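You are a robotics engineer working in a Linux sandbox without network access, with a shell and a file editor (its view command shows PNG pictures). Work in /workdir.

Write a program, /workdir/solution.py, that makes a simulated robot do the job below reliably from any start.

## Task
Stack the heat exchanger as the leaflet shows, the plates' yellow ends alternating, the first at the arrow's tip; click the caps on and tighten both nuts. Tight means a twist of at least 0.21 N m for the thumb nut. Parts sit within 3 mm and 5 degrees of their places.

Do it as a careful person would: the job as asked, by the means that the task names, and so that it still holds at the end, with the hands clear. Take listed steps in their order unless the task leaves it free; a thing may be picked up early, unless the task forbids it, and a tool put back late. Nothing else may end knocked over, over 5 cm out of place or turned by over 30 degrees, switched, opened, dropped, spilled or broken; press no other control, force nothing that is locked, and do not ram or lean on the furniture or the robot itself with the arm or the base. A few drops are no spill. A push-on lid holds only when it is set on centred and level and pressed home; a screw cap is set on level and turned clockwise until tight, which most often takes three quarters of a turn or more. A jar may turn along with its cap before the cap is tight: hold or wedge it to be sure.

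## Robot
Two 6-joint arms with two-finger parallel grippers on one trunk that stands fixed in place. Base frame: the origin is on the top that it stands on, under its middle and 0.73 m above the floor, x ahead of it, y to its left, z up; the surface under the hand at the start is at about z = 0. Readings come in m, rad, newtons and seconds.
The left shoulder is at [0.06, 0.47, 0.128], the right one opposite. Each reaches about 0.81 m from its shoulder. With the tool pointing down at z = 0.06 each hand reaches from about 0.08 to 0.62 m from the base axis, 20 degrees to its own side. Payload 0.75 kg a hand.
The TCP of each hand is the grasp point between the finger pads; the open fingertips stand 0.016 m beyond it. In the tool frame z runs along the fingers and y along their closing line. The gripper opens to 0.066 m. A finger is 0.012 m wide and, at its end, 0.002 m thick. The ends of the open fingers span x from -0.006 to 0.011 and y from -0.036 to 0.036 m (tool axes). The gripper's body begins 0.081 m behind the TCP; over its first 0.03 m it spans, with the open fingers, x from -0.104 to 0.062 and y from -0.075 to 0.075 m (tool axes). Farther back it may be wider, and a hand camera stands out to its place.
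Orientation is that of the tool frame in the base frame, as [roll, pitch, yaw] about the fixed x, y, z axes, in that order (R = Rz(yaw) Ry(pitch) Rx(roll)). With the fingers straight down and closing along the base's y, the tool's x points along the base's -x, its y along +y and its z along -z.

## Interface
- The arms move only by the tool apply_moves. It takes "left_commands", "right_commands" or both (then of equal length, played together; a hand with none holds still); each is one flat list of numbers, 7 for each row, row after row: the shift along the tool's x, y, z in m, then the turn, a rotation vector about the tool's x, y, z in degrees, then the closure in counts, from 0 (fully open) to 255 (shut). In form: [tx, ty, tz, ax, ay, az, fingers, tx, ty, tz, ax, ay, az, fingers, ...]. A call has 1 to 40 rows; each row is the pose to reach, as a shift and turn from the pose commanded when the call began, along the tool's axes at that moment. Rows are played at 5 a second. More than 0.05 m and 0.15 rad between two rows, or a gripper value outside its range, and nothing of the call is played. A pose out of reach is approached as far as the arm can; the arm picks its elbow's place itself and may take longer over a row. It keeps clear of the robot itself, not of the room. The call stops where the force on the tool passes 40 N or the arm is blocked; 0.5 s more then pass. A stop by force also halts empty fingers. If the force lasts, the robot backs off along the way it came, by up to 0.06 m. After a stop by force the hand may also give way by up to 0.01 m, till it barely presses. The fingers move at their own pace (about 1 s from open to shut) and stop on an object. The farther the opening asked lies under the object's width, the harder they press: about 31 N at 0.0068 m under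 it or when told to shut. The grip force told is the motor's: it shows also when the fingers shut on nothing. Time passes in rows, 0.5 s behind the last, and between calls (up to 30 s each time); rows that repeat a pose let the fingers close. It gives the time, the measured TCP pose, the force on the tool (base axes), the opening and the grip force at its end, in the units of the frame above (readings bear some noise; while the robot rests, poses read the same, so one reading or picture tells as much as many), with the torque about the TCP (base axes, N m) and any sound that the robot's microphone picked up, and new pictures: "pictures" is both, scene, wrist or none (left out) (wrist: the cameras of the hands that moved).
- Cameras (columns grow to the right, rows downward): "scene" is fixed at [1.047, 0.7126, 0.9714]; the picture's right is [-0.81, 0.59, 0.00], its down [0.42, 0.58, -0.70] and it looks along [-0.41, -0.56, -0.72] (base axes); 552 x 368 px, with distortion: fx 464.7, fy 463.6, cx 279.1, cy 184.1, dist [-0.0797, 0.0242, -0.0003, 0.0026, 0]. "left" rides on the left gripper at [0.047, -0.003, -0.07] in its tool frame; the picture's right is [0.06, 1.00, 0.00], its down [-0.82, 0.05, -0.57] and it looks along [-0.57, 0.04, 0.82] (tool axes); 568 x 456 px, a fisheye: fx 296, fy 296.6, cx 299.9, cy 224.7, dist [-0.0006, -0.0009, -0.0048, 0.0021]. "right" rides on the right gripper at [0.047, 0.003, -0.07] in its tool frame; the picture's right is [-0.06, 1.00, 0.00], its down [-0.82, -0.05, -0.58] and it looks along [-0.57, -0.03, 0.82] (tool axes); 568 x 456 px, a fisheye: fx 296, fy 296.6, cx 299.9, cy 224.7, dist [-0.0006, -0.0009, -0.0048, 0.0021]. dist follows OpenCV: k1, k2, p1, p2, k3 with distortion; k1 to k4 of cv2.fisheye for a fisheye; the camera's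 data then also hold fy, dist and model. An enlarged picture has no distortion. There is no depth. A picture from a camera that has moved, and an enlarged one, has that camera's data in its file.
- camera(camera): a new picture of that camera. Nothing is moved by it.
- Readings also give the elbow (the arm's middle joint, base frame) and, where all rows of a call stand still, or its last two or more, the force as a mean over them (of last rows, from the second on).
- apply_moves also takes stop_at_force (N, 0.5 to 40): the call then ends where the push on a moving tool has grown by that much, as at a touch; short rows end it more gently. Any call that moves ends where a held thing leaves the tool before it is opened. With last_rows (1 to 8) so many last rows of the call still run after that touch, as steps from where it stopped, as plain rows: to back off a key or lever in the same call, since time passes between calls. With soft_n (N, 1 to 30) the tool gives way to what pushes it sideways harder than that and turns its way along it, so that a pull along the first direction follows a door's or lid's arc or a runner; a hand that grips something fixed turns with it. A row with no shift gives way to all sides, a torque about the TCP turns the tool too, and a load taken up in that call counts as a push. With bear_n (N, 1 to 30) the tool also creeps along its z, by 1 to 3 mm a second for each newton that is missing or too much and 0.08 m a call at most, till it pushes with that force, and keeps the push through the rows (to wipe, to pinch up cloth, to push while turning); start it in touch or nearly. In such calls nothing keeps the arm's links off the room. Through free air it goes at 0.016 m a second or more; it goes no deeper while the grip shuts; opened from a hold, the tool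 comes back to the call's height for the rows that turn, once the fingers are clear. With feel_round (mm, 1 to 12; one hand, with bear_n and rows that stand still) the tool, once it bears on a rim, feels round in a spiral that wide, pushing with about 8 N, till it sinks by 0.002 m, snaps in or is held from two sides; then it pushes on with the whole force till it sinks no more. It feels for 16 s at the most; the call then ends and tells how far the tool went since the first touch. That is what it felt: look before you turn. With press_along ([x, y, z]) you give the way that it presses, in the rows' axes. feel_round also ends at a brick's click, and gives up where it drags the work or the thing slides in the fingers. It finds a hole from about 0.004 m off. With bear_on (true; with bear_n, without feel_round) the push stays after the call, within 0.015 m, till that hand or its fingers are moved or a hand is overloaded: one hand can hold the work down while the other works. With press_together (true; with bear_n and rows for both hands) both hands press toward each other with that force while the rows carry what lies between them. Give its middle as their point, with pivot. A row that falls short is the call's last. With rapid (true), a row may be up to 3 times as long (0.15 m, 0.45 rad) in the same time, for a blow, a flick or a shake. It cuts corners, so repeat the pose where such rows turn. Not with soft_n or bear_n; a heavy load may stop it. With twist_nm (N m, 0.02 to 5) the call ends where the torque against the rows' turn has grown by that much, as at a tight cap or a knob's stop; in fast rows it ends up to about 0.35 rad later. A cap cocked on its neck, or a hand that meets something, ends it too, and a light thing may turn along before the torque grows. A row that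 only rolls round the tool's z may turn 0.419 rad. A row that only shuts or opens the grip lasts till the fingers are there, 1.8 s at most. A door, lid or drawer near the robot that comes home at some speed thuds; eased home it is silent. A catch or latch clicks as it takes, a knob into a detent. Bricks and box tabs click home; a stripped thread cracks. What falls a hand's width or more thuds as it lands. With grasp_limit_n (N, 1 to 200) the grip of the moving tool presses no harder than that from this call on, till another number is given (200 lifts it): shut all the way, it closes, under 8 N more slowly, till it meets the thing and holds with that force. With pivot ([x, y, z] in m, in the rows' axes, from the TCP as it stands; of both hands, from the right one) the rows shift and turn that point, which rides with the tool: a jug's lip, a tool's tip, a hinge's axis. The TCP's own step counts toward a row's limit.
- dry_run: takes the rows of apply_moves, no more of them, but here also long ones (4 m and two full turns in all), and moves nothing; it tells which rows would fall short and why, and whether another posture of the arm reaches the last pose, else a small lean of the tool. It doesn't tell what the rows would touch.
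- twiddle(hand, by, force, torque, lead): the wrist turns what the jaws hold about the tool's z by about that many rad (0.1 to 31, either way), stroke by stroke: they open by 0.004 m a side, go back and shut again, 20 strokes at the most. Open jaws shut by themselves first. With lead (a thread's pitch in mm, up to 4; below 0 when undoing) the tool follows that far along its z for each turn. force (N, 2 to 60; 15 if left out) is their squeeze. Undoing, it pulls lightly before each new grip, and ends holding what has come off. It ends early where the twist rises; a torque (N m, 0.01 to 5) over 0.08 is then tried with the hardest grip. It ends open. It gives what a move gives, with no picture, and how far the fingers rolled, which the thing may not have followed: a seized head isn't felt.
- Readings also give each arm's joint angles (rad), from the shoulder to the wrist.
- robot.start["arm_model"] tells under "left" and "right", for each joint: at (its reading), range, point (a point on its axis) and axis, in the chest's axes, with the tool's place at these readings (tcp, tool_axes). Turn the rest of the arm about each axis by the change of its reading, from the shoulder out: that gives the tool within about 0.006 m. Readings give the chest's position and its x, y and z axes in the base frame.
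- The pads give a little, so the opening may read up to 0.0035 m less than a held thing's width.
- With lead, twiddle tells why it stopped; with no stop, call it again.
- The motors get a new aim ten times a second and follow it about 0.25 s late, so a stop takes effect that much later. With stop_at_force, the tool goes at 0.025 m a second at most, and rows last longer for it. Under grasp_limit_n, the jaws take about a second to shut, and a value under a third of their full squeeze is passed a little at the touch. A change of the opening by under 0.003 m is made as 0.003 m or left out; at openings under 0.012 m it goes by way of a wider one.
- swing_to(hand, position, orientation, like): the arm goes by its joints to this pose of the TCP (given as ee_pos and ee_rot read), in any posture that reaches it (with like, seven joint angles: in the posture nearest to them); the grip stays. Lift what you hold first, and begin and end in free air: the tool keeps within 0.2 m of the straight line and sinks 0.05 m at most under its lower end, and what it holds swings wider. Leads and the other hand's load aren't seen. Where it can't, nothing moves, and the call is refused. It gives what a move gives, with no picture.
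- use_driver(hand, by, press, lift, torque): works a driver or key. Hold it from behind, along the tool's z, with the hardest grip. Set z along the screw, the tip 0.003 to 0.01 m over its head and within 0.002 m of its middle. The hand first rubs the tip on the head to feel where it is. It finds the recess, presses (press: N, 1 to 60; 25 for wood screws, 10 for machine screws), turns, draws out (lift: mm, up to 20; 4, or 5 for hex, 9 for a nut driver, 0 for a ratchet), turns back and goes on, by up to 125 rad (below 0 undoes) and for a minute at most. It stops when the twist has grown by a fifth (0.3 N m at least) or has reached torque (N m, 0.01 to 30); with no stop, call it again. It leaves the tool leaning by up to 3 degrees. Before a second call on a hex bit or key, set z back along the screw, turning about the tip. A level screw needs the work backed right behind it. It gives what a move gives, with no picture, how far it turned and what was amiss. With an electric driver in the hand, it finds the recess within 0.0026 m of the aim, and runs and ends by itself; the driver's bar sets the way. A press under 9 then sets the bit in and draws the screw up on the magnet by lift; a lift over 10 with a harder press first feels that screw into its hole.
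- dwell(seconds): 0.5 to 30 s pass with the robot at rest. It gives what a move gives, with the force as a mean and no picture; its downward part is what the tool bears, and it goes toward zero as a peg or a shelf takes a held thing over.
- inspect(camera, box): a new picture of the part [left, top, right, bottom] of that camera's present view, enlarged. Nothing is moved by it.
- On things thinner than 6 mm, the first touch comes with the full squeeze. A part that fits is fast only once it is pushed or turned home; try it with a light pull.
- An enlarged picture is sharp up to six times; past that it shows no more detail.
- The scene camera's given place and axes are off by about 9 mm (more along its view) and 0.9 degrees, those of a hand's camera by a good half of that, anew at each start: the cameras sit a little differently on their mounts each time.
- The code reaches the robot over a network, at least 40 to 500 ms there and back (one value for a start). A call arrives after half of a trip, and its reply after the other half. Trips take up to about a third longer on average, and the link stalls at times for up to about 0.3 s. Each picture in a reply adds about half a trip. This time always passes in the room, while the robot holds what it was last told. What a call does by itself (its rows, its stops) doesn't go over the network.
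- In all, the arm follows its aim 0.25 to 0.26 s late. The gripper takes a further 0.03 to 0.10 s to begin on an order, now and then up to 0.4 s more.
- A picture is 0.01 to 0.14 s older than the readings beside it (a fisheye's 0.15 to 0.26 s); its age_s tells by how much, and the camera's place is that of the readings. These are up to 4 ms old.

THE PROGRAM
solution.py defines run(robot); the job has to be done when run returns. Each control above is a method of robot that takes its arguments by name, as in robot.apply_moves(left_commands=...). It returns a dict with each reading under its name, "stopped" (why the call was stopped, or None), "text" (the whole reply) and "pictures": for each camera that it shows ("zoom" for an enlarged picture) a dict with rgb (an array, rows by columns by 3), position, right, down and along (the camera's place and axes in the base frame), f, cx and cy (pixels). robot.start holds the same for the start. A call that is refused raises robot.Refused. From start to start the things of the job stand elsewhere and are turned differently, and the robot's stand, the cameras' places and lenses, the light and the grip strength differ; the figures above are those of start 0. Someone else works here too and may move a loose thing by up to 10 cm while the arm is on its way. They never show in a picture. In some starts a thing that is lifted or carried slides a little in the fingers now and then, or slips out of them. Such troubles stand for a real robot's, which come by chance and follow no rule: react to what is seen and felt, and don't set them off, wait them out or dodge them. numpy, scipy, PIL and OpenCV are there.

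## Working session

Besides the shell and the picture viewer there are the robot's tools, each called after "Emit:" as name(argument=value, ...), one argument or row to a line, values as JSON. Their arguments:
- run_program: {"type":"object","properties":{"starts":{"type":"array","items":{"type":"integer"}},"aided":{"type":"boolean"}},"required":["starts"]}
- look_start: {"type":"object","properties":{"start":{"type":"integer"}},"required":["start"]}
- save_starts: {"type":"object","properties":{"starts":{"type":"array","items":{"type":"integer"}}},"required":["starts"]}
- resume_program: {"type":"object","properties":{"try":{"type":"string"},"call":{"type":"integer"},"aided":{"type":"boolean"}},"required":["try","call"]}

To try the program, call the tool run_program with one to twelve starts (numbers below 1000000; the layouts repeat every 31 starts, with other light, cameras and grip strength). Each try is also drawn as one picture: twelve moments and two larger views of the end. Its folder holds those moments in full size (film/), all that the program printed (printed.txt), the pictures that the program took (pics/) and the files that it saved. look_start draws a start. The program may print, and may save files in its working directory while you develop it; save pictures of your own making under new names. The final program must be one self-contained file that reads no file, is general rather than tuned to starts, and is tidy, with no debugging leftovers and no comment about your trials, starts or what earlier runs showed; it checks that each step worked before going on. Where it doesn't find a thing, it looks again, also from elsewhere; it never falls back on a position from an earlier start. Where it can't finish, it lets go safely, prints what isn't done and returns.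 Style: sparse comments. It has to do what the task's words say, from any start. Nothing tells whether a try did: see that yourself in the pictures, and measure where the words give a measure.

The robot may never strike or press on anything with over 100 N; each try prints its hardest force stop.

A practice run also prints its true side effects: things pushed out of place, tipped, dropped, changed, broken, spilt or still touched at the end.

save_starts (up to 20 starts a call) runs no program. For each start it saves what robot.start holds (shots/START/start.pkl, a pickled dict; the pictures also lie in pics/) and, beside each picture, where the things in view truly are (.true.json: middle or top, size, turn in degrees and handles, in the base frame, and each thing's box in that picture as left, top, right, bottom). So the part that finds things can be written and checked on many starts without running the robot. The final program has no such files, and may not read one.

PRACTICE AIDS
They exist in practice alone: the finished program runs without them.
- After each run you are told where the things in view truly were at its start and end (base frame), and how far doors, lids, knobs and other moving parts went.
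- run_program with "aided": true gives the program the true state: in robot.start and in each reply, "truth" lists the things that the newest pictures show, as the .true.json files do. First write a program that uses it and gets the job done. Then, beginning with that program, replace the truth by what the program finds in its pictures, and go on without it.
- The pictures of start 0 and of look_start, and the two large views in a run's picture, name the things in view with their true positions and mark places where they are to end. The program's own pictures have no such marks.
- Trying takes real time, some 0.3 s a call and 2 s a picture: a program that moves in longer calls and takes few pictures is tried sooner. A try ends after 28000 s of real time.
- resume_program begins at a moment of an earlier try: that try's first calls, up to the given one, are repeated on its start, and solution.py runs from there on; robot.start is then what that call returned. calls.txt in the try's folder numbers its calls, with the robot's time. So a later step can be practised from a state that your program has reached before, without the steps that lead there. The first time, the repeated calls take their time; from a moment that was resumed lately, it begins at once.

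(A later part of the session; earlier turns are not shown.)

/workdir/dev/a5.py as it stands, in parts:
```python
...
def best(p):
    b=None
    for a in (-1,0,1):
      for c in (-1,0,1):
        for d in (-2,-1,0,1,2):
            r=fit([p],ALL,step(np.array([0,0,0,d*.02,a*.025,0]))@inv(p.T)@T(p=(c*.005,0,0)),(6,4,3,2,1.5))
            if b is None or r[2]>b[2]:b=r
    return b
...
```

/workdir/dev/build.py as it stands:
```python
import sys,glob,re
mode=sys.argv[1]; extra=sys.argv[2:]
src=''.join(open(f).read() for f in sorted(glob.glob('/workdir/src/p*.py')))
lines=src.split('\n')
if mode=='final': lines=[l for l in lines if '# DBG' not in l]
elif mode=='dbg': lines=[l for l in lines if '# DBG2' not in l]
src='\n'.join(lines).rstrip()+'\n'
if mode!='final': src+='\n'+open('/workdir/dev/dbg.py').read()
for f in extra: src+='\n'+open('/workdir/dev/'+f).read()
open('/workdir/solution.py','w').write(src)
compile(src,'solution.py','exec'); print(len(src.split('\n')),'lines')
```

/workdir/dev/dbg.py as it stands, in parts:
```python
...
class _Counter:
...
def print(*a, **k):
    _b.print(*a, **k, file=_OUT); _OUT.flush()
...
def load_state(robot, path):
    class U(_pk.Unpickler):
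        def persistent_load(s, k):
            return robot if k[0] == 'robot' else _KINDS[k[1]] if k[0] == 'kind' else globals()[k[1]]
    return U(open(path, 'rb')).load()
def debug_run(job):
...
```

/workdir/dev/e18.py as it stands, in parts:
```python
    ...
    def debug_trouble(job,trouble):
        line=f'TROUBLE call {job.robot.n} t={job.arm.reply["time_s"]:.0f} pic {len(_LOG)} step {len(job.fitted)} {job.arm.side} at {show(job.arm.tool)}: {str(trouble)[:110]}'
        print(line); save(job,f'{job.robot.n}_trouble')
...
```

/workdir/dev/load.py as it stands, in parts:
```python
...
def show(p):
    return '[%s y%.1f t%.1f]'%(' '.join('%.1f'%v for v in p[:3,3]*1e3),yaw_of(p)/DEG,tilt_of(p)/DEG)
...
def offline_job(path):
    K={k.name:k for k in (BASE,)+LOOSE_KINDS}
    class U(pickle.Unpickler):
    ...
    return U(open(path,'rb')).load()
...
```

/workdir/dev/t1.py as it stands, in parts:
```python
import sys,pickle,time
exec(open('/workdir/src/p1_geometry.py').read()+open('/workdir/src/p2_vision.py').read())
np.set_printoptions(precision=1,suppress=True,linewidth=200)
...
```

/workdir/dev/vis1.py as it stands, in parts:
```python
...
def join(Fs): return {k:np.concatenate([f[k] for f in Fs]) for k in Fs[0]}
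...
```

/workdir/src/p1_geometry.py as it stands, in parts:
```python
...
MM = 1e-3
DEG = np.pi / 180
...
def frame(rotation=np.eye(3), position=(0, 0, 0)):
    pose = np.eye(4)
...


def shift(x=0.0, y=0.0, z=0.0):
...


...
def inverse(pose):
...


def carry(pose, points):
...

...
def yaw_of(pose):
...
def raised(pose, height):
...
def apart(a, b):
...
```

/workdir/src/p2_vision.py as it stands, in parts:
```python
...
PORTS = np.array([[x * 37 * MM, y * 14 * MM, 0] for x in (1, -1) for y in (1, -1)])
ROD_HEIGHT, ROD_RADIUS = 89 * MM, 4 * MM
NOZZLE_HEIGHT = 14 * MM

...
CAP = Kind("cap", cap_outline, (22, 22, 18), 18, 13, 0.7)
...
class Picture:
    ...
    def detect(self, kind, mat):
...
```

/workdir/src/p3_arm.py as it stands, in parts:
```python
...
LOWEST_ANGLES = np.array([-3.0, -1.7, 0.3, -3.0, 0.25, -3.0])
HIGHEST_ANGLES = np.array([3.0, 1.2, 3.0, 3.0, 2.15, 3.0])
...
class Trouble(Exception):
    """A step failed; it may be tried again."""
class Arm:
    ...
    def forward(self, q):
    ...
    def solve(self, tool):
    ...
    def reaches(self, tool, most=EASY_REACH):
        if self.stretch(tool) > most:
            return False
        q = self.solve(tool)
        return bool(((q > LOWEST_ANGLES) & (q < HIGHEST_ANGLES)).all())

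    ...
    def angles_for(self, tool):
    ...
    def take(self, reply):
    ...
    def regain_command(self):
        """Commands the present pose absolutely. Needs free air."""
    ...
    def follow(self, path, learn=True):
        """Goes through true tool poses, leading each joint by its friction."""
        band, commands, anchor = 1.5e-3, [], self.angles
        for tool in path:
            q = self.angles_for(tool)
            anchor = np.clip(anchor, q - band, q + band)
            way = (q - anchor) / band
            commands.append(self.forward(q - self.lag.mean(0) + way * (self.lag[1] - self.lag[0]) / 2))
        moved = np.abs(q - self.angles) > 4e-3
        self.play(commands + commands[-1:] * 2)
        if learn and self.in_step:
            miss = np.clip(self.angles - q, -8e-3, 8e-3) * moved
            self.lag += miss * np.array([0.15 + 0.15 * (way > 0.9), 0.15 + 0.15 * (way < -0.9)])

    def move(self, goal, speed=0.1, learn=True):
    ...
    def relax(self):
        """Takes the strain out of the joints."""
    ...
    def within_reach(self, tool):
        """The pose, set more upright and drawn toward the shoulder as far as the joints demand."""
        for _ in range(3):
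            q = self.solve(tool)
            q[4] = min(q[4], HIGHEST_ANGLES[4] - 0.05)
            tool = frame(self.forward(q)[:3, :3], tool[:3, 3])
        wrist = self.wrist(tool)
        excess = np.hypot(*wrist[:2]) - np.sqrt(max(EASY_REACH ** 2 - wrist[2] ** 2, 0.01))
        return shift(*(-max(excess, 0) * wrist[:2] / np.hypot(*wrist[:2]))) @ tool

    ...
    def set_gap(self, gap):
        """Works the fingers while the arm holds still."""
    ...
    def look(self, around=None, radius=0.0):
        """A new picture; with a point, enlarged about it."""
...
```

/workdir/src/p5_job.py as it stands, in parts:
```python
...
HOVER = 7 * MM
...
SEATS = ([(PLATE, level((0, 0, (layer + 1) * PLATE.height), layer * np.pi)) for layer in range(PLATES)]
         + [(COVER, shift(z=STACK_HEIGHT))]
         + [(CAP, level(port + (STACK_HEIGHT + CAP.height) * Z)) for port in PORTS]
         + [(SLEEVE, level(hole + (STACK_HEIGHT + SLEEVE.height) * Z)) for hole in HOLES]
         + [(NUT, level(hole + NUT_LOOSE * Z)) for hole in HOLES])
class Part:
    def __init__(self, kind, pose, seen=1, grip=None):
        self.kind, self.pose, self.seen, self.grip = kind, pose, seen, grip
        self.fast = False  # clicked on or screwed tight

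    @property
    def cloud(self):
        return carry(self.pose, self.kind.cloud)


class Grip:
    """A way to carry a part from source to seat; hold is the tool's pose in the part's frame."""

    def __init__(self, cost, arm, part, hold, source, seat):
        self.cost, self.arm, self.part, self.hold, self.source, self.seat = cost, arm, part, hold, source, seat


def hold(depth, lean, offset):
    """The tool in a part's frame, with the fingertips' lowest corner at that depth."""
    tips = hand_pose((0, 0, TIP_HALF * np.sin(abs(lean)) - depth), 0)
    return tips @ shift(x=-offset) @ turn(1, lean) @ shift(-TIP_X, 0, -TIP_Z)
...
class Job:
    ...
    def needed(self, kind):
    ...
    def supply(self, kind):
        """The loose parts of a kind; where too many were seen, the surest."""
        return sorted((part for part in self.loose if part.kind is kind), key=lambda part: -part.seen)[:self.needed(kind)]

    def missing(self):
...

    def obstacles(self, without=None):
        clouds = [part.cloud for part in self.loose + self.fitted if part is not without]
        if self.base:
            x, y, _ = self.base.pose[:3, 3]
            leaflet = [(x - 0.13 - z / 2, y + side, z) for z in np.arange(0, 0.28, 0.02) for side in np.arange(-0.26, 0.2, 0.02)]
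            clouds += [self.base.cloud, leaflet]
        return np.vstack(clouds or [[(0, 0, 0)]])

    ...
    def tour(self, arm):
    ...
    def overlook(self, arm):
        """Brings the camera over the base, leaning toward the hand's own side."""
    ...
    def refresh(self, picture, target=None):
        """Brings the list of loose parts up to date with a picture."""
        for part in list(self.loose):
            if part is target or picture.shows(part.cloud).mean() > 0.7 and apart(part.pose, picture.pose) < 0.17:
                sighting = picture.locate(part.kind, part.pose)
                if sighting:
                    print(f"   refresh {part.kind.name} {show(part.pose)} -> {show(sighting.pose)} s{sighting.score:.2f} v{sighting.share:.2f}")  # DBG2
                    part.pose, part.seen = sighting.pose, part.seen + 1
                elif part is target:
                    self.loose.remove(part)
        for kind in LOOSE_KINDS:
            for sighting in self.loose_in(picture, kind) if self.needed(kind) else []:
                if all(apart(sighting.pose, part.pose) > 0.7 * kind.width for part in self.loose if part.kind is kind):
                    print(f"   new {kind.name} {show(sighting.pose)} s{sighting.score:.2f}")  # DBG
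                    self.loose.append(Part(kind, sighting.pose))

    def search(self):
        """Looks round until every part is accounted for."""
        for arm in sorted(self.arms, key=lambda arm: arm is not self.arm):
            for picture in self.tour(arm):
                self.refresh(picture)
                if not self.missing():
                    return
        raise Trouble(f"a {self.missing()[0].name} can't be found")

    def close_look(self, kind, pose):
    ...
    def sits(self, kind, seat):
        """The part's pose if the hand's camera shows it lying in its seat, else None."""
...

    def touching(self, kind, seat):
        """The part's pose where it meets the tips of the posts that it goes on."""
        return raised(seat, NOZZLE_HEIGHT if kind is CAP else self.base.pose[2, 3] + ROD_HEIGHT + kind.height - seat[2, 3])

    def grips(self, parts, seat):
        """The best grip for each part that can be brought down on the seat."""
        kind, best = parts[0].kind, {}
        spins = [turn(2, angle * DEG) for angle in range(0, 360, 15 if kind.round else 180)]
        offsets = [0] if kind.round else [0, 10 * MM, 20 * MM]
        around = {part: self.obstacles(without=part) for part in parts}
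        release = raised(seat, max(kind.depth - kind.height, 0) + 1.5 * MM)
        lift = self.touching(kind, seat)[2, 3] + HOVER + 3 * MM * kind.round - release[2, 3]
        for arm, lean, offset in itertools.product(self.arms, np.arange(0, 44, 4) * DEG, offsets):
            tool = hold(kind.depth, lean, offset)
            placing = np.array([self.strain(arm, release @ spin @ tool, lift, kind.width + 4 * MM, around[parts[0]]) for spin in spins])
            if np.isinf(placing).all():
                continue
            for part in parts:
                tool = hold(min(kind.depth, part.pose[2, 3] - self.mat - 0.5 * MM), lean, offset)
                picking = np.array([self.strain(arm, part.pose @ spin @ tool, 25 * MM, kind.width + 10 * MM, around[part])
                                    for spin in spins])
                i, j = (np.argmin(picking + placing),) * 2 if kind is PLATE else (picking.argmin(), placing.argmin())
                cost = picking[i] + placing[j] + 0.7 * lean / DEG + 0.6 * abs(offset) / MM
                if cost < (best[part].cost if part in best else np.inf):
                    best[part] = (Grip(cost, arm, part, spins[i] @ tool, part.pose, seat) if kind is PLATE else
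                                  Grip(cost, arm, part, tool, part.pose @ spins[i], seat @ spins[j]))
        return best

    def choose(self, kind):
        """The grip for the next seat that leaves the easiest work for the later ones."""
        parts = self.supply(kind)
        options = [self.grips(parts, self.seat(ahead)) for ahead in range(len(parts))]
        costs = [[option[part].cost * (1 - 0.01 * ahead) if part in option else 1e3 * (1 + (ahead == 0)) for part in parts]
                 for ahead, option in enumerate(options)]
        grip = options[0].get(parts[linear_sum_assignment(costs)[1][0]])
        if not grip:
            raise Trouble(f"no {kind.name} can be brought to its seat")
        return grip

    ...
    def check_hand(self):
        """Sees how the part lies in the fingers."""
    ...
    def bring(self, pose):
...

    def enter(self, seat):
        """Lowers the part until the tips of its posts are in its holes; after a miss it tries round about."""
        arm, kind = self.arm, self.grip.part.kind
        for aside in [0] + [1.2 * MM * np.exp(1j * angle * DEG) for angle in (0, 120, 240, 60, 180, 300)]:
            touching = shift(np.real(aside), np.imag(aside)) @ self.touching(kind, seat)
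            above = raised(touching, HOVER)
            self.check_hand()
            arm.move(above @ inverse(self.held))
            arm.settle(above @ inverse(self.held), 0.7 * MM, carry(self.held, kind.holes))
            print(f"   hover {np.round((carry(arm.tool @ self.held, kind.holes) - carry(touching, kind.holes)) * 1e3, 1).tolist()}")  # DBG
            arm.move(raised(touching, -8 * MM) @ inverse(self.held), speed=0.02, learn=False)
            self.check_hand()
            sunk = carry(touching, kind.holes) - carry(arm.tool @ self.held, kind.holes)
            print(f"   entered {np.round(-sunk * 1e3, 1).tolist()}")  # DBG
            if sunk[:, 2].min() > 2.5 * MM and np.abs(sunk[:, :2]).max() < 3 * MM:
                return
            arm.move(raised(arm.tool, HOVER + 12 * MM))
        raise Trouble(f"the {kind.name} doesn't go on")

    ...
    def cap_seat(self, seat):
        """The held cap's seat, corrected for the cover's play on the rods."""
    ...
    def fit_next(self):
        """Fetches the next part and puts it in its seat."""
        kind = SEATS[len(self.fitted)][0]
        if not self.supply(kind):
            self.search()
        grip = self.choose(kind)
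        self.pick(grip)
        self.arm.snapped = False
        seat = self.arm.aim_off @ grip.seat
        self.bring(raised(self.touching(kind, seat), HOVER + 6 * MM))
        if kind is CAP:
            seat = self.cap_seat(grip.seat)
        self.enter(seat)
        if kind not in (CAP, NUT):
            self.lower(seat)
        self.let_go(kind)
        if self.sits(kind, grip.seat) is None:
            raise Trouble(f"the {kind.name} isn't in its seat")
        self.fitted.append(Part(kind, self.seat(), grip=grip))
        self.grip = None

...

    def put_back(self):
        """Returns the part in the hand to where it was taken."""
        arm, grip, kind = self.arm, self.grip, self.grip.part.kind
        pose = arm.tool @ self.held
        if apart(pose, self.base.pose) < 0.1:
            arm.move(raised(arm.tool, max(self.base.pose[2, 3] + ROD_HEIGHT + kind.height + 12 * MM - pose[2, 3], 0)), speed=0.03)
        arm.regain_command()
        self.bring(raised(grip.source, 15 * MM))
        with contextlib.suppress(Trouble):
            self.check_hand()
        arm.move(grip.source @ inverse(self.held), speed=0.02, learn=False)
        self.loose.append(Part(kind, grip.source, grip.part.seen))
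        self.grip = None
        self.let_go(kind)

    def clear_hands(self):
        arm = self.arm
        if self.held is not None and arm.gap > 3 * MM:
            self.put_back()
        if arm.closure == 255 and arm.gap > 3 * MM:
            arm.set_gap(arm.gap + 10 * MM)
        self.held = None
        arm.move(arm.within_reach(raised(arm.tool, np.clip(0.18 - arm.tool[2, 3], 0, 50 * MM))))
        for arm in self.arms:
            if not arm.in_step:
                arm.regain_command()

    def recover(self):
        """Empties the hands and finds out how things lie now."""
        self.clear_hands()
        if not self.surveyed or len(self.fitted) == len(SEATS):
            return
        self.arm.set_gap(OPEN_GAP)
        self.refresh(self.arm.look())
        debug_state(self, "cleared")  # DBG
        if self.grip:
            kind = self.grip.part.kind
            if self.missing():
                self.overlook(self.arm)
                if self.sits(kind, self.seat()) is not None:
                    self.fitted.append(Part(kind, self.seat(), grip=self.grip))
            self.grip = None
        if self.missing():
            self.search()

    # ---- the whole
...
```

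```bash
cd /workdir; python3 - <<'E'
import re
def sub(path,a,b):
    s=open(path).read(); assert s.count(a)==1,(s.count(a),a); open(path,'w').write(s.replace(a,b))
A='src/p3_arm.py';J='src/p5_job.py';V='src/p2_vision.py'
sub(V,"ROD_HEIGHT, ROD_RADIUS = 89 * MM, 4 * MM\n","ROD_HEIGHT, ROD_RADIUS, THREAD_LENGTH = 89 * MM, 4 * MM, 20 * MM\n")
sub(A,"""        q = self.solve(tool)
        return bool(""","""        q = self.angles_for(tool)
        return bool(""")
sub(A,'''        """The pose, set more upright and drawn toward the shoulder as far as the joints demand."""
        for _ in range(3):
            q = self.solve(tool)
            q[4] = min(q[4], HIGHEST_ANGLES[4] - 0.05)
            tool = frame(self.forward(q)[:3, :3], tool[:3, 3])
''','''        """The pose, turned back and drawn toward the shoulder as far as the joints demand."""
        for _ in range(3):
            q = self.solve(tool)
            q[4] = min(q[4], HIGHEST_ANGLES[4] - 0.05 + self.calibration[4])
            q[5] = np.clip(q[5] - self.calibration[5], LOWEST_ANGLES[5], HIGHEST_ANGLES[5]) + self.calibration[5]
            tool = frame(self.forward(q)[:3, :3], tool[:3, 3])
''')
sub(J,'''    @property
    def cloud(self):
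        return carry(self.pose, self.kind.cloud)
''','''    @property
    def cloud(self):
        return carry(self.pose, self.kind.cloud)

    def is_at(self, pose):
        return apart(self.pose, pose) < 15 * MM and (self.kind.round or abs(np.sin(yaw_of(self.pose) - yaw_of(pose))) < 0.2)

    def covers(self, other):
        """Whether it lies on top of the other, a flat part."""
        if other is self or other.kind.round:
            return False
        local = carry(inverse(other.pose), self.cloud)
        over = (np.abs(local[:, :2]) < (other.kind.length / 2, other.kind.width / 2)).all(1)
        return over.any() and local[over, 2].mean() > -other.kind.height / 2
''')
sub(J,'''        """The loose parts of a kind; where too many were seen, the surest."""
        return sorted((part for part in self.loose if part.kind is kind), key=lambda part: -part.seen)[:self.needed(kind)]
''','''        """The loose parts of a kind; where too many were seen, those on top of others and the surest."""
        parts = [part for part in self.loose if part.kind is kind]
        return sorted(parts, key=lambda part: (-len(self.beneath(part)), -part.seen))[:self.needed(kind)]

    def beneath(self, part):
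        return [other for other in self.loose if part.covers(other)]
''')
sub(J,'''    def obstacles(self, without=None):
        clouds = [part.cloud for part in self.loose + self.fitted if part is not without]
''','''    def obstacles(self, without=()):
        clouds = [part.cloud for part in self.loose + self.fitted if part not in without]
''')
sub(J,"""                if all(apart(sighting.pose, part.pose) > 0.7 * kind.width for part in self.loose if part.kind is kind):
""","""                if not any(part.kind is kind and part.is_at(sighting.pose) for part in self.loose):
""")
sub(J,'''        """Looks round until every part is accounted for."""
        for arm in sorted(self.arms, key=lambda arm: arm is not self.arm):
            for picture in self.tour(arm):
                self.refresh(picture)
                if not self.missing():
                    return
        raise Trouble(f"a {self.missing()[0].name} can't be found")
''','''        """Looks round with both hands for the parts that aren't accounted for."""
        for arm in sorted(self.arms, key=lambda arm: arm is not self.arm):
            for picture in self.tour(arm):
                self.refresh(picture)
                if not self.missing():
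                    return
''')
sub(J,'''    def touching(self, kind, seat):
        """The part's pose where it meets the tips of the posts that it goes on."""
        return raised(seat, NOZZLE_HEIGHT if kind is CAP else self.base.pose[2, 3] + ROD_HEIGHT + kind.height - seat[2, 3])
''','''    def ledges(self, kind, seat):
        """The poses in which a part can catch on its way down: at the posts' tips, and where the rods thicken."""
        tips = raised(seat, NOZZLE_HEIGHT if kind is CAP else self.base.pose[2, 3] + ROD_HEIGHT + kind.height - seat[2, 3])
        return [tips] if kind.round else [tips, raised(tips, -THREAD_LENGTH)]
''')
sub(J,'''        around = {part: self.obstacles(without=part) for part in parts}
        release = raised(seat, max(kind.depth - kind.height, 0) + 1.5 * MM)
        lift = self.touching(kind, seat)[2, 3] + HOVER + 3 * MM * kind.round - release[2, 3]
''','''        around = {part: self.obstacles(without=[part] + self.beneath(part)) for part in parts}
        depths = {part: kind.height if self.beneath(part) else part.pose[2, 3] - self.mat - 0.5 * MM for part in parts}
        release = raised(seat, max(kind.depth - kind.height, 0) + 1.5 * MM)
        lift = self.ledges(kind, seat)[0][2, 3] + HOVER + 3 * MM * kind.round - release[2, 3]
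''')
sub(J,"tool = hold(min(kind.depth, part.pose[2, 3] - self.mat - 0.5 * MM), lean, offset)","tool = hold(min(kind.depth, depths[part]), lean, offset)")
sub(J,'''        """The grip for the next seat that leaves the easiest work for the later ones."""
        parts = self.supply(kind)
        options = [self.grips(parts, self.seat(ahead)) for ahead in range(len(parts))]
        costs = [[option[part].cost * (1 - 0.01 * ahead) if part in option else 1e3 * (1 + (ahead == 0)) for part in parts]
                 for ahead, option in enumerate(options)]
''','''        """The grip for the next seat that leaves the easiest work for the later ones; near parts go first."""
        parts = [part for part in self.supply(kind) if not any(other.covers(part) for other in self.loose)]
        parts = [part for part in parts if apart(part.pose, self.seat()) < 25 * MM] or parts
        if not parts:
            raise Trouble(f"no {kind.name} is found lying free")
        options = [self.grips(parts, self.seat(ahead)) for ahead in range(len(parts))]
        costs = [[option[part].cost - 30 * ahead * apart(part.pose, self.base.pose) if part in option else 1e3 * (1 + (ahead == 0))
                  for part in parts] for ahead, option in enumerate(options)]
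''')
sub(J,'''    def enter(self, seat):
        """Lowers the part until the tips of its posts are in its holes; after a miss it tries round about."""
        arm, kind = self.arm, self.grip.part.kind
        for aside in [0] + [1.2 * MM * np.exp(1j * angle * DEG) for angle in (0, 120, 240, 60, 180, 300)]:
            touching = shift(np.real(aside), np.imag(aside)) @ self.touching(kind, seat)
            above = raised(touching, HOVER)
            self.check_hand()
''','''    def enter(self, ledge):
        """Eases the part's holes over a ledge of its posts; after a miss it tries round about."""
        arm, kind = self.arm, self.grip.part.kind
        for aside in [0] + [1.2 * MM * np.exp(1j * angle * DEG) for angle in (0, 120, 240, 60, 180, 300)]:
            touching = shift(np.real(aside), np.imag(aside)) @ ledge
            above = raised(touching, HOVER)
''')
sub(J,'''            arm.move(raised(arm.tool, HOVER + 12 * MM))
''','''            arm.move(raised(touching, HOVER + 6 * MM) @ inverse(self.held))
            self.check_hand()
''')
sub(J,'''        self.bring(raised(self.touching(kind, seat), HOVER + 6 * MM))
        if kind is CAP:
            seat = self.cap_seat(grip.seat)
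        self.enter(seat)
''','''        self.bring(raised(self.ledges(kind, seat)[0], HOVER + 6 * MM))
        self.check_hand()
        if kind is CAP:
            seat = self.cap_seat(grip.seat)
        for ledge in self.ledges(kind, seat):
            self.enter(ledge)
''')
sub(J,'''    def put_back(self):
        """Returns the part in the hand to where it was taken."""
        arm, grip, kind = self.arm, self.grip, self.grip.part.kind
        pose = arm.tool @ self.held
        if apart(pose, self.base.pose) < 0.1:
            arm.move(raised(arm.tool, max(self.base.pose[2, 3] + ROD_HEIGHT + kind.height + 12 * MM - pose[2, 3], 0)), speed=0.03)
        arm.regain_command()
''','''    def on_posts(self):
        """Whether the part in the hand is threaded on already. Pulling it off could lift the base."""
        pose, tips = self.arm.tool @ self.held, self.ledges(self.grip.part.kind, self.seat())[0]
        return apart(pose, tips) < 10 * MM and pose[2, 3] < tips[2, 3] - 2 * MM

    def put_back(self):
        """Returns the part in the hand to where it was taken."""
        arm, grip, kind = self.arm, self.grip, self.grip.part.kind
        arm.move(raised(arm.tool, 10 * MM), speed=0.03)
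        arm.regain_command()
''')
sub(J,'''        if self.held is not None and arm.gap > 3 * MM:
            self.put_back()
        if arm.closure == 255 and arm.gap > 3 * MM:
            arm.set_gap(arm.gap + 10 * MM)
''','''        if self.held is not None and arm.gap > 3 * MM and not self.on_posts():
            self.put_back()
        if arm.closure == 255 and arm.gap > 3 * MM:
            arm.relax()
            arm.set_gap(arm.gap + 14 * MM)
''')
sub(J,'''        if self.grip:
            kind = self.grip.part.kind
            if self.missing():
                self.overlook(self.arm)
                if self.sits(kind, self.seat()) is not None:
                    self.fitted.append(Part(kind, self.seat(), grip=self.grip))
            self.grip = None
        if self.missing():
            self.search()
''','''        if self.grip and self.missing():
            self.look_on_posts(self.grip.part.kind)
        self.grip = None
        if self.missing():
            self.search()

    def look_on_posts(self, kind):
        """Sees whether a part that left the fingers has fallen into its seat or rests on a ledge."""
        self.overlook(self.arm)
        if self.sits(kind, self.seat()) is not None:
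            self.fitted.append(Part(kind, self.seat(), grip=self.grip))
            return
        picture = self.arm.look()
        for ledge in self.ledges(kind, self.arm.aim_off @ self.seat()):
            for sighting in picture.detect(kind, ledge[2, 3] - kind.rest):
                print(f"   perch {show(ledge)} {show(sighting.pose)} s{sighting.score:.2f}")  # DBG
                if apart(sighting.pose, ledge) < 0.45 * kind.width and abs(sighting.pose[2, 3] - ledge[2, 3]) < 10 * MM:
                    self.loose.append(Part(kind, sighting.pose))
                    return
''')
E
grep -n "touching\|without" src/p5_job.py; cat > dev/off1.py <<'E'
import sys
sys.path.insert(0,'dev')
from load import *
import re
# order of the plates, offline
for run in sys.argv[1:]:
    st=sorted(glob.glob(f'runs/{run}/state_*done.pkl'),key=lambda f:int(re.findall(r'state_(\d+)',f)[0]))
    j=offline_job(st[0]);out=[]
    t=time.time()
    while len(j.fitted)<18:
        kind=SEATS[len(j.fitted)][0];g=j.choose(kind)
        out.append(f'{kind.name[0]}{g.arm.side[0].upper()}({g.source[0,3]*1e3:.0f},{g.source[1,3]*1e3:.0f})c{g.cost:.0f}')
        j.loose.remove(g.part);j.fitted.append(Part(kind,j.seat(),grip=g))
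    print(run,' '.join(out),round(time.time()-t))
E
nproc; for r in 031_start112 031_start113 031_start114 031_start117; do python3 dev/off1.py $r & done; wait
```

```text
109:    def obstacles(self, without=()):
110:        clouds = [part.cloud for part in self.loose + self.fitted if part not in without]
246:        around = {part: self.obstacles(without=[part] + self.beneath(part)) for part in parts}
339:            touching = shift(np.real(aside), np.imag(aside)) @ ledge
340:            above = raised(touching, HOVER)
343:            print(f"   hover {np.round((carry(arm.tool @ self.held, kind.holes) - carry(touching, kind.holes)) * 1e3, 1).tolist()}")  # DBG
344:            arm.move(raised(touching, -8 * MM) @ inverse(self.held), speed=0.02, learn=False)
346:            sunk = carry(touching, kind.holes) - carry(arm.tool @ self.held, kind.holes)
350:            arm.move(raised(touching, HOVER + 6 * MM) @ inverse(self.held))
2
031_start113 pL(425,192)c34 pR(426,-129)c62 pR(590,-69)c80 pL(425,275)c33 pR(426,-212)c42 pR(427,-295)c42 pL(425,359)c32 pR(427,-379)c53 pL(425,442)c32 cL(591,131)c52 cL(561,272)c40 cL(621,327)c32 cL(561,327)c11 cL(621,383)c19 sR(568,-264)c21 sR(567,-208)c51 nR(567,-324)c17 nR(629,-323)c43 39
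031_start112 pL(423,188)c35 pR(420,-133)c56 pR(585,-74)c73 pR(419,-217)c50 pL(424,354)c33 pL(423,271)c34 pR(418,-383)c41 pR(418,-300)c41 pL(425,438)c33 cL(588,126)c52 cL(560,267)c40 cL(621,322)c32 cL(560,322)c12 cL(622,378)c21 sR(559,-270)c17 sR(560,-215)c49 nR(557,-329)c15 nR(619,-330)c43 40
031_start117 pL(420,185)c35 pR(417,-136)c55 pR(583,-77)c69 pL(421,268)c34 pR(416,-219)c41 pR(415,-302)c41 pL(422,351)c33 pR(414,-385)c52 pL(423,434)c33 cL(585,123)c52 cL(558,264)c40 cL(619,319)c32 cL(558,319)c12 cL(620,374)c19 sR(556,-272)c15 sR(556,-217)c49 nR(554,-332)c15 nR(616,-332)c43 40
031_start114 pL(418,193)c34 pR(420,-127)c60 pR(585,-66)c79 pL(418,276)c33 pR(421,-210)c42 pR(421,-293)c42 pL(417,360)c32 pR(422,-376)c53 pL(417,443)c32 cL(585,134)c50 cL(614,330)c41 cL(554,274)c25 cL(554,330)c7 cL(614,386)c13 sR(561,-261)c19 sR(561,-206)c50 nR(561,-321)c17 nR(622,-321)c43 41
```

```bash
cd /workdir; sed -i 's/arm.set_gap(arm.gap + 14 \* MM)/arm.set_gap(arm.gap + 10 * MM)/' src/p5_job.py
cat > dev/e19.py <<'E'
# practice only: goes on from a saved trouble state
def run(robot):
    import glob, traceback
    robot=_Counter(robot); now=robot.dwell(seconds=0.5); best=None
    for f in _STATES:
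        job=load_state(robot,'/workdir/runs/'+f)
        d=sum(np.linalg.norm(np.subtract(a.reply[a.side+'_ee_pos'],now[a.side+'_ee_pos'])) for a in job.arms)
        if not best or d<best[0]: best=(d,job,f)
    d,job,f=best; _b.print(f,round(d,4)); robot.n=int(f.split('_')[-2])+1
    for a in job.arms: a.take(now)
    last=min(len(job.fitted)+_MORE,18 if len(job.fitted)>9 else 10)
    step=Job.next_step
    Job.next_step=lambda s: (None,None) if len(s.fitted)>=last else step(s)
    try: job.recover()
    except Trouble as t: debug_trouble(job,t)
    debug_run(job)
_MORE=4
_STATES=['032_start131/state_182_trouble.pkl','032_start133/state_187_trouble.pkl','032_start124/state_198_trouble.pkl','032_start134/state_66_trouble.pkl','032_start125/state_67_trouble.pkl','032_start127/state_83_trouble.pkl']
E
python3 dev/build.py all e19.py
```

```text
1581 lines
```

Emit:
resume_program(
  try="032_start125",
  call=67,
)

```text
start 125: the program ran to its end; ended at 429 s after 119 calls; force stops 0; side effects: none; picture: runs/033_start125/film.png
truly, at the start (base frame, m): chevron plate middle [0.415, -0.13, 0.023], turned 180.0 degrees; chevron plate middle [0.415, -0.213, 0.023], turned 180.0 degrees; chevron plate middle [0.415, -0.296, 0.023], turned 0.0 degrees; chevron plate middle [0.415, -0.379, 0.023], turned 180.0 degrees; chevron plate middle [0.415, 0.19, 0.023], turned 0.0 degrees; chevron plate middle [0.415, 0.273, 0.023], turned 180.0 degrees; chevron plate middle [0.415, 0.356, 0.023], turned 0.0 degrees; chevron plate middle [0.415, 0.439, 0.023], turned 0.0 degrees; chevron plate middle [0.58, -0.07, 0.023], turned 90.0 degrees; cover plate middle [0.58, 0.13, 0.033], turned 90.0 degrees; spacer sleeve middle [0.555, -0.21, 0.025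], turned 90.0 degrees; spacer sleeve middle [0.555, -0.265, 0.025], turned 90.0 degrees; thumb nut middle [0.555, -0.325, 0.019], turned 90.0 degrees; thumb nut middle [0.617, -0.325, 0.019], turned 90.0 degrees; port cap middle [0.55, 0.27, 0.021], turned 90.0 degrees; port cap middle [0.55, 0.325, 0.021], turned 90.0 degrees
truly, at the end (base frame, m): chevron plate middle [0.415, 0.029, 0.032], turned -90.0 degrees; chevron plate middle [0.414, 0.03, 0.04], turned -90.0 degrees; chevron plate middle [0.415, -0.296, 0.023], turned 0.0 degrees; chevron plate middle [0.415, -0.379, 0.023], turned 180.0 degrees; chevron plate middle [0.415, 0.19, 0.023], turned 0.0 degrees; chevron plate middle [0.415, 0.273, 0.023], turned 180.0 degrees; chevron plate middle [0.415, 0.356, 0.023], turned 0.0 degrees; chevron plate middle [0.414, 0.03, 0.028], turned 90.0 degrees; chevron plate middle [0.416, 0.03, 0.036], turned 90.0 degrees; cover plate middle [0.58, 0.13, 0.033], turned 90.0 degrees; spacer sleeve middle [0.555, -0.21, 0.025], turned 90.0 degrees; spacer sleeve middle [0.555, -0.265, 0.025], turned 90.0 degrees; thumb nut middle [0.555, -0.325, 0.019], turned 90.0 degrees; thumb nut middle [0.617, -0.325, 0.019], turned 90.0 degrees; port cap middle [0.55, 0.27, 0.021], turned 90.0 degrees; port cap middle [0.55, 0.325, 0.021], turned 90.0 degrees
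032_start125/state_67_trouble.pkl 0.0033
fitted 4 tight [] t=429 real 263 cpu 19
```

Emit:
resume_program(
  try="032_start134",
  call=66,
)

```text
start 134: the program ran to its end; ended at 421 s after 113 calls; force stops 0; side effects: none; picture: runs/034_start134/film.png
truly, at the start (base frame, m): chevron plate middle [0.415, -0.13, 0.023], turned 180.0 degrees; chevron plate middle [0.415, -0.213, 0.023], turned 180.0 degrees; chevron plate middle [0.415, -0.296, 0.023], turned 0.0 degrees; chevron plate middle [0.415, -0.379, 0.023], turned 180.0 degrees; chevron plate middle [0.415, 0.19, 0.023], turned 0.0 degrees; chevron plate middle [0.415, 0.273, 0.023], turned 180.0 degrees; chevron plate middle [0.415, 0.356, 0.023], turned 0.0 degrees; chevron plate middle [0.415, 0.439, 0.023], turned 0.0 degrees; chevron plate middle [0.58, -0.07, 0.023], turned 90.0 degrees; cover plate middle [0.58, 0.13, 0.033], turned 90.0 degrees; spacer sleeve middle [0.555, -0.21, 0.025], turned 90.0 degrees; spacer sleeve middle [0.555, -0.265, 0.025], turned 90.0 degrees; thumb nut middle [0.555, -0.325, 0.019], turned 90.0 degrees; thumb nut middle [0.617, -0.325, 0.019], turned 90.0 degrees; port cap middle [0.55, 0.27, 0.021], turned 90.0 degrees; port cap middle [0.55, 0.325, 0.021], turned 90.0 degrees
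truly, at the end (base frame, m): chevron plate middle [0.414, 0.029, 0.032], turned -90.0 degrees; chevron plate middle [0.414, 0.03, 0.04], turned -90.0 degrees; chevron plate middle [0.415, -0.296, 0.023], turned 0.0 degrees; chevron plate middle [0.415, -0.379, 0.023], turned 180.0 degrees; chevron plate middle [0.416, 0.03, 0.028], turned 90.0 degrees; chevron plate middle [0.415, 0.273, 0.023], turned 180.0 degrees; chevron plate middle [0.415, 0.356, 0.023], turned 0.0 degrees; chevron plate middle [0.451, 0.346, 0.027], turned 25.0 degrees; chevron plate middle [0.416, 0.029, 0.036], turned 90.0 degrees; cover plate middle [0.58, 0.13, 0.033], turned 90.0 degrees; spacer sleeve middle [0.555, -0.21, 0.025], turned 90.0 degrees; spacer sleeve middle [0.555, -0.265, 0.025], turned 90.0 degrees; thumb nut middle [0.555, -0.325, 0.019], turned 90.0 degrees; thumb nut middle [0.617, -0.325, 0.019], turned 90.0 degrees; port cap middle [0.55, 0.27, 0.021], turned 90.0 degrees; port cap middle [0.55, 0.325, 0.021], turned 90.0 degrees
032_start134/state_66_trouble.pkl 0.003
fitted 4 tight [] t=420 real 242 cpu 16
```

```bash
cd /workdir; grep -v -E "settle|refresh" runs/033_start125/out.txt | cut -c1-170 | head -50; grep -v -E "settle|refresh" runs/034_start134/out.txt | grep -E "^plate|new|TROUBLE"| cut -c1-170 | head -50
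```

```text
## state 72_cleared t=203.8
   placed None None
   perch [421.5 31.2 118.6 y-89.6 t0.1] [419.6 35.7 118.7 y-90.3 t0.3] s1.00
plate 0: left cost 47 [419.6 35.7 118.7 y-90.3 t0.3] lean 8 t=208.4
   before grip [419.2 36.5 118.3 y-90.3 t0.4] -> [419.3 36.1 118.5 y-90.3 t0.3] s0.99 v1.00
   gripped gap 53.0 force [ 3.31 -3.59  0.23] off [ 0.2  1.7  1.  -7.1  1.4 -2.3]
   in hand [ 0.2 -0.1  0.1 -1.   1.6  0.8] s1.00 v1.00 bite 12.8 gap 53.0 force [ 1.05 -1.21  0.53]
   hover [[0.3, -0.1, 6.9], [0.3, -0.1, 6.7]]
   in hand [ 0.   0.   0.   0.1  0.  -0. ] s1.00 v1.00 bite 12.8 gap 53.0 force [ 3.15 -3.52  0.75]
   entered [[-1.3, 0.5, -14.1], [-1.1, 0.5, -13.8]]
   hover [[-0.2, 0.1, 7.7], [-0.2, 0.1, 8.1]]
   in hand [ 0.  -0.   0.   0.1 -0.1  0. ] s1.00 v1.00 bite 12.8 gap 53.0 force [ 0.1  -0.54  0.93]
   entered [[0.7, 0.2, -10.9], [0.1, 0.2, -10.4]]
   in hand [-0.  -0.  -0.   0.  -0.2 -0. ] s0.99 v1.00 bite 12.8 gap 53.0 force [ 0.45 -0.95  0.93]
   in hand [ 0.   0.   0.   0.2 -0.1 -0.1] s0.99 v1.00 bite 12.8 gap 53.0 force [ 0.77 -0.68  2.1 ]
   placed [-0.6 -0.5 -0.1  0.5  6.3  2.7] 1.0
## state 103_done t=248.4
plate 1: right cost 60 [421.9 -128.7 24.6 y0.4 t0.0] lean 16 t=199.1
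   before grip [421.9 -129.7 24.0 y0.1 t0.1] -> [421.8 -129.8 24.0 y0.2 t0.1] s1.00 v0.94
   gripped gap 53.0 force [-1.89 -1.87  1.42] off [-0.2 -0.3 -0.  -1.5 -2.9 -4.6]
   in hand [-0.3 -0.3 -0.5 -2.   1.5 -1.1] s1.00 v0.88 bite 11.2 gap 53.0 force [6.1  6.87 0.73]
   hover [[0.0, -0.3, 5.5], [-0.2, -0.3, 6.0]]
   in hand [-0.  -0.  -0.   0.5  0.4 -0. ] s1.00 v0.88 bite 11.2 gap 53.0 force [5.44 6.14 0.65]
   entered [[0.7, 0.3, -7.8], [0.4, 0.3, -7.3]]
   hover [[0.5, -0.0, 6.9], [0.1, -0.0, 7.4]]
   in hand [ 0.   0.  -0.  -0.5  0.3  0. ] s1.00 v0.88 bite 11.2 gap 53.0 force [6.1  6.74 0.11]
   entered [[-0.6, 0.2, -11.2], [-0.7, 0.2, -11.4]]
   in hand [ 0.  -0.  -0.   1.2  0.6  0.1] s1.00 v0.88 bite 11.2 gap 53.0 force [1.06 0.96 0.92]
   placed [-0.5 -0.3  0.  -2.9 -0.2 -1.1] 0.99
## state 130_done t=312.8
plate 2: right cost 80 [587.7 -67.5 23.5 y-89.6 t0.0] lean 32 t=312.8
   before grip [587.2 -67.4 25.2 y-89.6 t0.2] -> [587.3 -67.3 25.5 y-89.6 t0.1] s0.99 v1.00
   gripped gap 53.0 force [-2.05 -2.39  4.73] off [-0.1  0.8  0.2  0.1 -0.2  1.9]
   in hand [-0.1 -0.1 -0.3  4.1 -0.7 13.3] s1.00 v0.96 bite 11.3 gap 53.0 force [3.61 3.62 0.38]
   hover [[-0.0, -0.4, 7.1], [0.6, -0.4, 6.9]]
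   in hand [-0.   0.  -0.   0.3 -0.1 -0.2] s1.00 v0.96 bite 11.3 gap 53.0 force [1.06 1.64 1.33]
   entered [[-1.0, -0.7, -7.6], [-0.2, -0.7, -7.4]]
   hover [[-0.4, -0.6, 7.5], [-0.7, -0.6, 7.7]]
   in hand [-0.   0.  -0.  -0.2 -2.  -1.5] s1.00 v0.96 bite 11.3 gap 53.0 force [-0.57 -0.86  0.36]
   entered [[-0.3, -0.7, -8.9], [-0.5, -0.7, -9.7]]
   in hand [ 0.   0.  -0.  -0.5 -0.5 -0. ] s0.99 v0.96 bite 11.3 gap 53.0 force [0.68 0.6  1.1 ]
   placed [-0.5  0.5 -0.1  1.9 -2.1  3.4] 0.99
## state 159_done t=360.6
plate 3: right cost 50 [422.3 -211.9 24.6 y0.2 t0.0] lean 24 t=360.6
   before grip [421.9 -213.1 23.8 y0.2 t0.4] -> [421.8 -213.6 23.6 y0.1 t0.3] s1.00 v1.00
   gripped gap 53.0 force [-0.26  0.33  5.16] off [-0.6 -0.3 -0.2  3.8  2.2  3.3]
   in hand [ 0.3 -0.3  0.1 -2.3 -0.  -7.9] s1.00 v1.00 bite 10.8 gap 53.0 force [5.99 6.2  0.5 ]
   hover [[-0.7, -0.3, 5.4], [-0.7, -0.3, 5.8]]
   in hand [-0.   0.  -0.   0.1  0.2  0.1] s1.00 v1.00 bite 10.8 gap 53.0 force [0.84 1.03 0.67]
   entered [[-0.3, -0.0, -9.3], [-0.5, -0.0, -9.1]]
   new plate [450.6 342.4 28.5 y-155.2 t0.3] s0.85
plate 0: left cost 34 [413.7 185.9 24.3 y179.7 t0.0] lean 8 t=201.6
plate 1: right cost 55 [411.4 -134.3 24.0 y-0.5 t0.0] lean 16 t=196.8
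plate 2: right cost 66 [577.9 -75.3 24.4 y-90.3 t0.0] lean 32 t=315.6
plate 3: right cost 49 [410.7 -217.4 24.4 y-0.6 t0.0] lean 20 t=353.9
```

```bash
cd /workdir; sed -i 's/^_MORE=4/_MORE=10/; s/else 10)/else 9)/' dev/e19.py; python3 dev/build.py all e19.py
```

```text
1581 lines
```

Emit:
resume_program(
  try="032_start134",
  call=66,
)

```text
start 134: the program ran to its end; ended at 667 s after 243 calls; force stops 0; side effects: none; picture: runs/035_start134/film.png
truly, at the start (base frame, m): chevron plate middle [0.415, -0.13, 0.023], turned 180.0 degrees; chevron plate middle [0.415, -0.213, 0.023], turned 180.0 degrees; chevron plate middle [0.415, -0.296, 0.023], turned 0.0 degrees; chevron plate middle [0.415, -0.379, 0.023], turned 180.0 degrees; chevron plate middle [0.415, 0.19, 0.023], turned 0.0 degrees; chevron plate middle [0.415, 0.273, 0.023], turned 180.0 degrees; chevron plate middle [0.415, 0.356, 0.023], turned 0.0 degrees; chevron plate middle [0.415, 0.439, 0.023], turned 0.0 degrees; chevron plate middle [0.58, -0.07, 0.023], turned 90.0 degrees; cover plate middle [0.58, 0.13, 0.033], turned 90.0 degrees; spacer sleeve middle [0.555, -0.21, 0.025], turned 90.0 degrees; spacer sleeve middle [0.555, -0.265, 0.025], turned 90.0 degrees; thumb nut middle [0.555, -0.325, 0.019], turned 90.0 degrees; thumb nut middle [0.617, -0.325, 0.019], turned 90.0 degrees; port cap middle [0.55, 0.27, 0.021], turned 90.0 degrees; port cap middle [0.55, 0.325, 0.021], turned 90.0 degrees
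truly, at the end (base frame, m): chevron plate middle [0.415, 0.029, 0.032], turned -90.0 degrees; chevron plate middle [0.417, -0.233, 0.023], turned -180.0 degrees; chevron plate middle [0.415, -0.296, 0.023], turned 0.0 degrees; chevron plate middle [0.414, 0.03, 0.052], turned 90.0 degrees; chevron plate middle [0.415, 0.03, 0.028], turned 90.0 degrees; chevron plate middle [0.416, 0.03, 0.048], turned -90.0 degrees; chevron plate middle [0.414, 0.03, 0.044], turned 90.0 degrees; chevron plate middle [0.416, 0.03, 0.04], turned -90.0 degrees; chevron plate middle [0.415, 0.03, 0.036], turned 90.0 degrees; cover plate middle [0.58, 0.13, 0.033], turned 90.0 degrees; spacer sleeve middle [0.555, -0.21, 0.025], turned 90.0 degrees; spacer sleeve middle [0.555, -0.265, 0.025], turned 90.0 degrees; thumb nut middle [0.555, -0.325, 0.019], turned 90.0 degrees; thumb nut middle [0.617, -0.325, 0.019], turned 90.0 degrees; port cap middle [0.55, 0.27, 0.021], turned 90.0 degrees; port cap middle [0.55, 0.325, 0.021], turned 90.0 degrees
032_start134/state_66_trouble.pkl 0.003
TROUBLE call 131 t=325 pic 18 step 2 right at [516.7 -62.0 128.6 y89.3 t148.6]: the right arm was stopped in row 7 (right hand): the held thing left the tool; the commanded pose is now the m
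TROUBLE call 170 t=398 pic 29 step 3 right at [402.3 -216.6 48.2 y-0.9 t160.2]: the right arm was stopped in row 4 (right hand): the held thing left the tool; the commanded pose is now the m
TROUBLE call 191 t=450 pic 32 step 3 left at [458.6 217.8 94.6 y126.9 t171.8]: the left arm was stopped in row 23 (left hand): the held thing left the tool; the commanded pose is now the me
TROUBLE call 286 t=627 pic 62 step 7 right at [410.0 16.9 87.7 y89.5 t160.7]: no plate can be brought to its seat
TROUBLE call 290 t=632 pic 63 step 7 right at [410.3 18.0 135.5 y89.5 t160.6]: no plate can be brought to its seat
TROUBLE call 294 t=638 pic 64 step 7 right at [404.9 11.6 181.5 y89.6 t160.6]: no plate can be brought to its seat
TROUBLE call 298 t=644 pic 65 step 7 right at [405.1 11.0 178.2 y89.4 t160.8]: no plate can be brought to its seat
TROUBLE call 302 t=650 pic 66 step 7 right at [404.5 10.4 177.8 y89.4 t160.8]: no plate can be brought to its seat
TROUBLE call 306 t=656 pic 67 step 7 right at [404.4 9.8 178.4 y89.4 t160.8]: no plate can be brought to its seat
fitted 7 tight [] t=667 real 537 cpu 51
```

Emit:
resume_program(
  try="032_start131",
  call=182,
)

```text
start 131: the program ran to its end; ended at 720 s after 161 calls; force stops 0; side effects: none; picture: runs/036_start131/film.png
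truly, at the start (base frame, m): chevron plate middle [0.415, -0.13, 0.023], turned 180.0 degrees; chevron plate middle [0.415, -0.213, 0.023], turned 180.0 degrees; chevron plate middle [0.415, -0.296, 0.023], turned 0.0 degrees; chevron plate middle [0.415, -0.379, 0.023], turned 180.0 degrees; chevron plate middle [0.415, 0.19, 0.023], turned 0.0 degrees; chevron plate middle [0.415, 0.273, 0.023], turned 180.0 degrees; chevron plate middle [0.415, 0.356, 0.023], turned 0.0 degrees; chevron plate middle [0.415, 0.439, 0.023], turned 0.0 degrees; chevron plate middle [0.58, -0.07, 0.023], turned 90.0 degrees; cover plate middle [0.58, 0.13, 0.033], turned 90.0 degrees; spacer sleeve middle [0.555, -0.21, 0.025], turned 90.0 degrees; spacer sleeve middle [0.555, -0.265, 0.025], turned 90.0 degrees; thumb nut middle [0.555, -0.325, 0.019], turned 90.0 degrees; thumb nut middle [0.617, -0.325, 0.019], turned 90.0 degrees; port cap middle [0.55, 0.27, 0.021], turned 90.0 degrees; port cap middle [0.55, 0.325, 0.021], turned 90.0 degrees
truly, at the end (base frame, m): chevron plate middle [0.416, 0.03, 0.048], turned -90.0 degrees; chevron plate middle [0.415, 0.029, 0.04], turned -90.0 degrees; chevron plate middle [0.415, 0.031, 0.056], turned -90.0 degrees; chevron plate middle [0.416, 0.03, 0.06], turned 90.0 degrees; chevron plate middle [0.415, 0.03, 0.044], turned 90.0 degrees; chevron plate middle [0.414, 0.029, 0.032], turned -90.0 degrees; chevron plate middle [0.416, 0.03, 0.052], turned 90.0 degrees; chevron plate middle [0.416, 0.029, 0.028], turned 90.0 degrees; chevron plate middle [0.415, 0.03, 0.036], turned 90.0 degrees; cover plate middle [0.58, 0.13, 0.033], turned 90.0 degrees; spacer sleeve middle [0.555, -0.21, 0.025], turned 90.0 degrees; spacer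 sleeve middle [0.555, -0.265, 0.025], turned 90.0 degrees; thumb nut middle [0.555, -0.325, 0.019], turned 90.0 degrees; thumb nut middle [0.617, -0.325, 0.019], turned 90.0 degrees; port cap middle [0.55, 0.27, 0.021], turned 90.0 degrees; port cap middle [0.55, 0.325, 0.021], turned 90.0 degrees
032_start131/state_182_trouble.pkl 0.006
fitted 9 tight [] t=720 real 406 cpu 20
```

Emit:
resume_program(
  try="032_start133",
  call=187,
)

```text
start 133: the program ran to its end; ended at 779 s after 176 calls; force stops 0; side effects: none; picture: runs/037_start133/film.png
truly, at the start (base frame, m): chevron plate middle [0.415, -0.13, 0.023], turned 180.0 degrees; chevron plate middle [0.415, -0.213, 0.023], turned 180.0 degrees; chevron plate middle [0.415, -0.296, 0.023], turned 0.0 degrees; chevron plate middle [0.415, -0.379, 0.023], turned 180.0 degrees; chevron plate middle [0.415, 0.19, 0.023], turned 0.0 degrees; chevron plate middle [0.415, 0.273, 0.023], turned 180.0 degrees; chevron plate middle [0.415, 0.356, 0.023], turned 0.0 degrees; chevron plate middle [0.415, 0.439, 0.023], turned 0.0 degrees; chevron plate middle [0.58, -0.07, 0.023], turned 90.0 degrees; cover plate middle [0.58, 0.13, 0.033], turned 90.0 degrees; spacer sleeve middle [0.555, -0.21, 0.025], turned 90.0 degrees; spacer sleeve middle [0.555, -0.265, 0.025], turned 90.0 degrees; thumb nut middle [0.555, -0.325, 0.019], turned 90.0 degrees; thumb nut middle [0.617, -0.325, 0.019], turned 90.0 degrees; port cap middle [0.55, 0.27, 0.021], turned 90.0 degrees; port cap middle [0.55, 0.325, 0.021], turned 90.0 degrees
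truly, at the end (base frame, m): chevron plate middle [0.415, 0.031, 0.048], turned -90.0 degrees; chevron plate middle [0.415, 0.03, 0.052], turned 90.0 degrees; chevron plate middle [0.414, 0.031, 0.044], turned 90.0 degrees; chevron plate middle [0.415, 0.03, 0.056], turned -90.0 degrees; chevron plate middle [0.414, 0.03, 0.04], turned -90.0 degrees; chevron plate middle [0.414, 0.029, 0.032], turned -90.0 degrees; chevron plate middle [0.414, 0.03, 0.036], turned 90.0 degrees; chevron plate middle [0.415, 0.03, 0.028], turned 90.0 degrees; chevron plate middle [0.487, -0.007, 0.014], turned 89.0 degrees; cover plate middle [0.58, 0.13, 0.033], turned 90.0 degrees; spacer sleeve middle [0.555, -0.21, 0.025], turned 90.0 degrees; spacer sleeve middle [0.555, -0.265, 0.025], turned 90.0 degrees; thumb nut middle [0.555, -0.325, 0.019], turned 90.0 degrees; thumb nut middle [0.617, -0.325, 0.019], turned 90.0 degrees; port cap middle [0.55, 0.27, 0.021], turned 90.0 degrees; port cap middle [0.55, 0.325, 0.021], turned 90.0 degrees
032_start133/state_187_trouble.pkl 0.0035
TROUBLE call 239 t=552 pic 12 step 4 right at [421.4 24.2 101.8 y90.1 t157.1]: the right arm was stopped in row 6 (right hand): the held thing left the tool; the commanded pose is now the m
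TROUBLE call 307 t=689 pic 30 step 7 right at [414.0 -374.5 49.7 y-0.3 t138.5]: the right arm was stopped in row 4 (right hand): the held thing left the tool; the commanded pose is now the m
TROUBLE call 340 t=745 pic 38 step 8 right at [421.4 21.6 103.7 y90.3 t140.4]: no plate can be brought to its seat
TROUBLE call 344 t=749 pic 39 step 8 right at [421.8 20.7 153.8 y90.5 t140.6]: no plate can be brought to its seat
TROUBLE call 348 t=754 pic 40 step 8 right at [422.1 21.0 180.8 y90.6 t140.3]: no plate can be brought to its seat
TROUBLE call 352 t=759 pic 41 step 8 right at [422.1 20.6 182.2 y90.9 t140.3]: no plate can be brought to its seat
TROUBLE call 356 t=764 pic 42 step 8 right at [422.1 20.6 183.0 y90.9 t140.3]: no plate can be brought to its seat
TROUBLE call 360 t=769 pic 43 step 8 right at [422.2 20.7 184.3 y90.9 t140.3]: no plate can be brought to its seat
fitted 8 tight [] t=779 real 502 cpu 28
```

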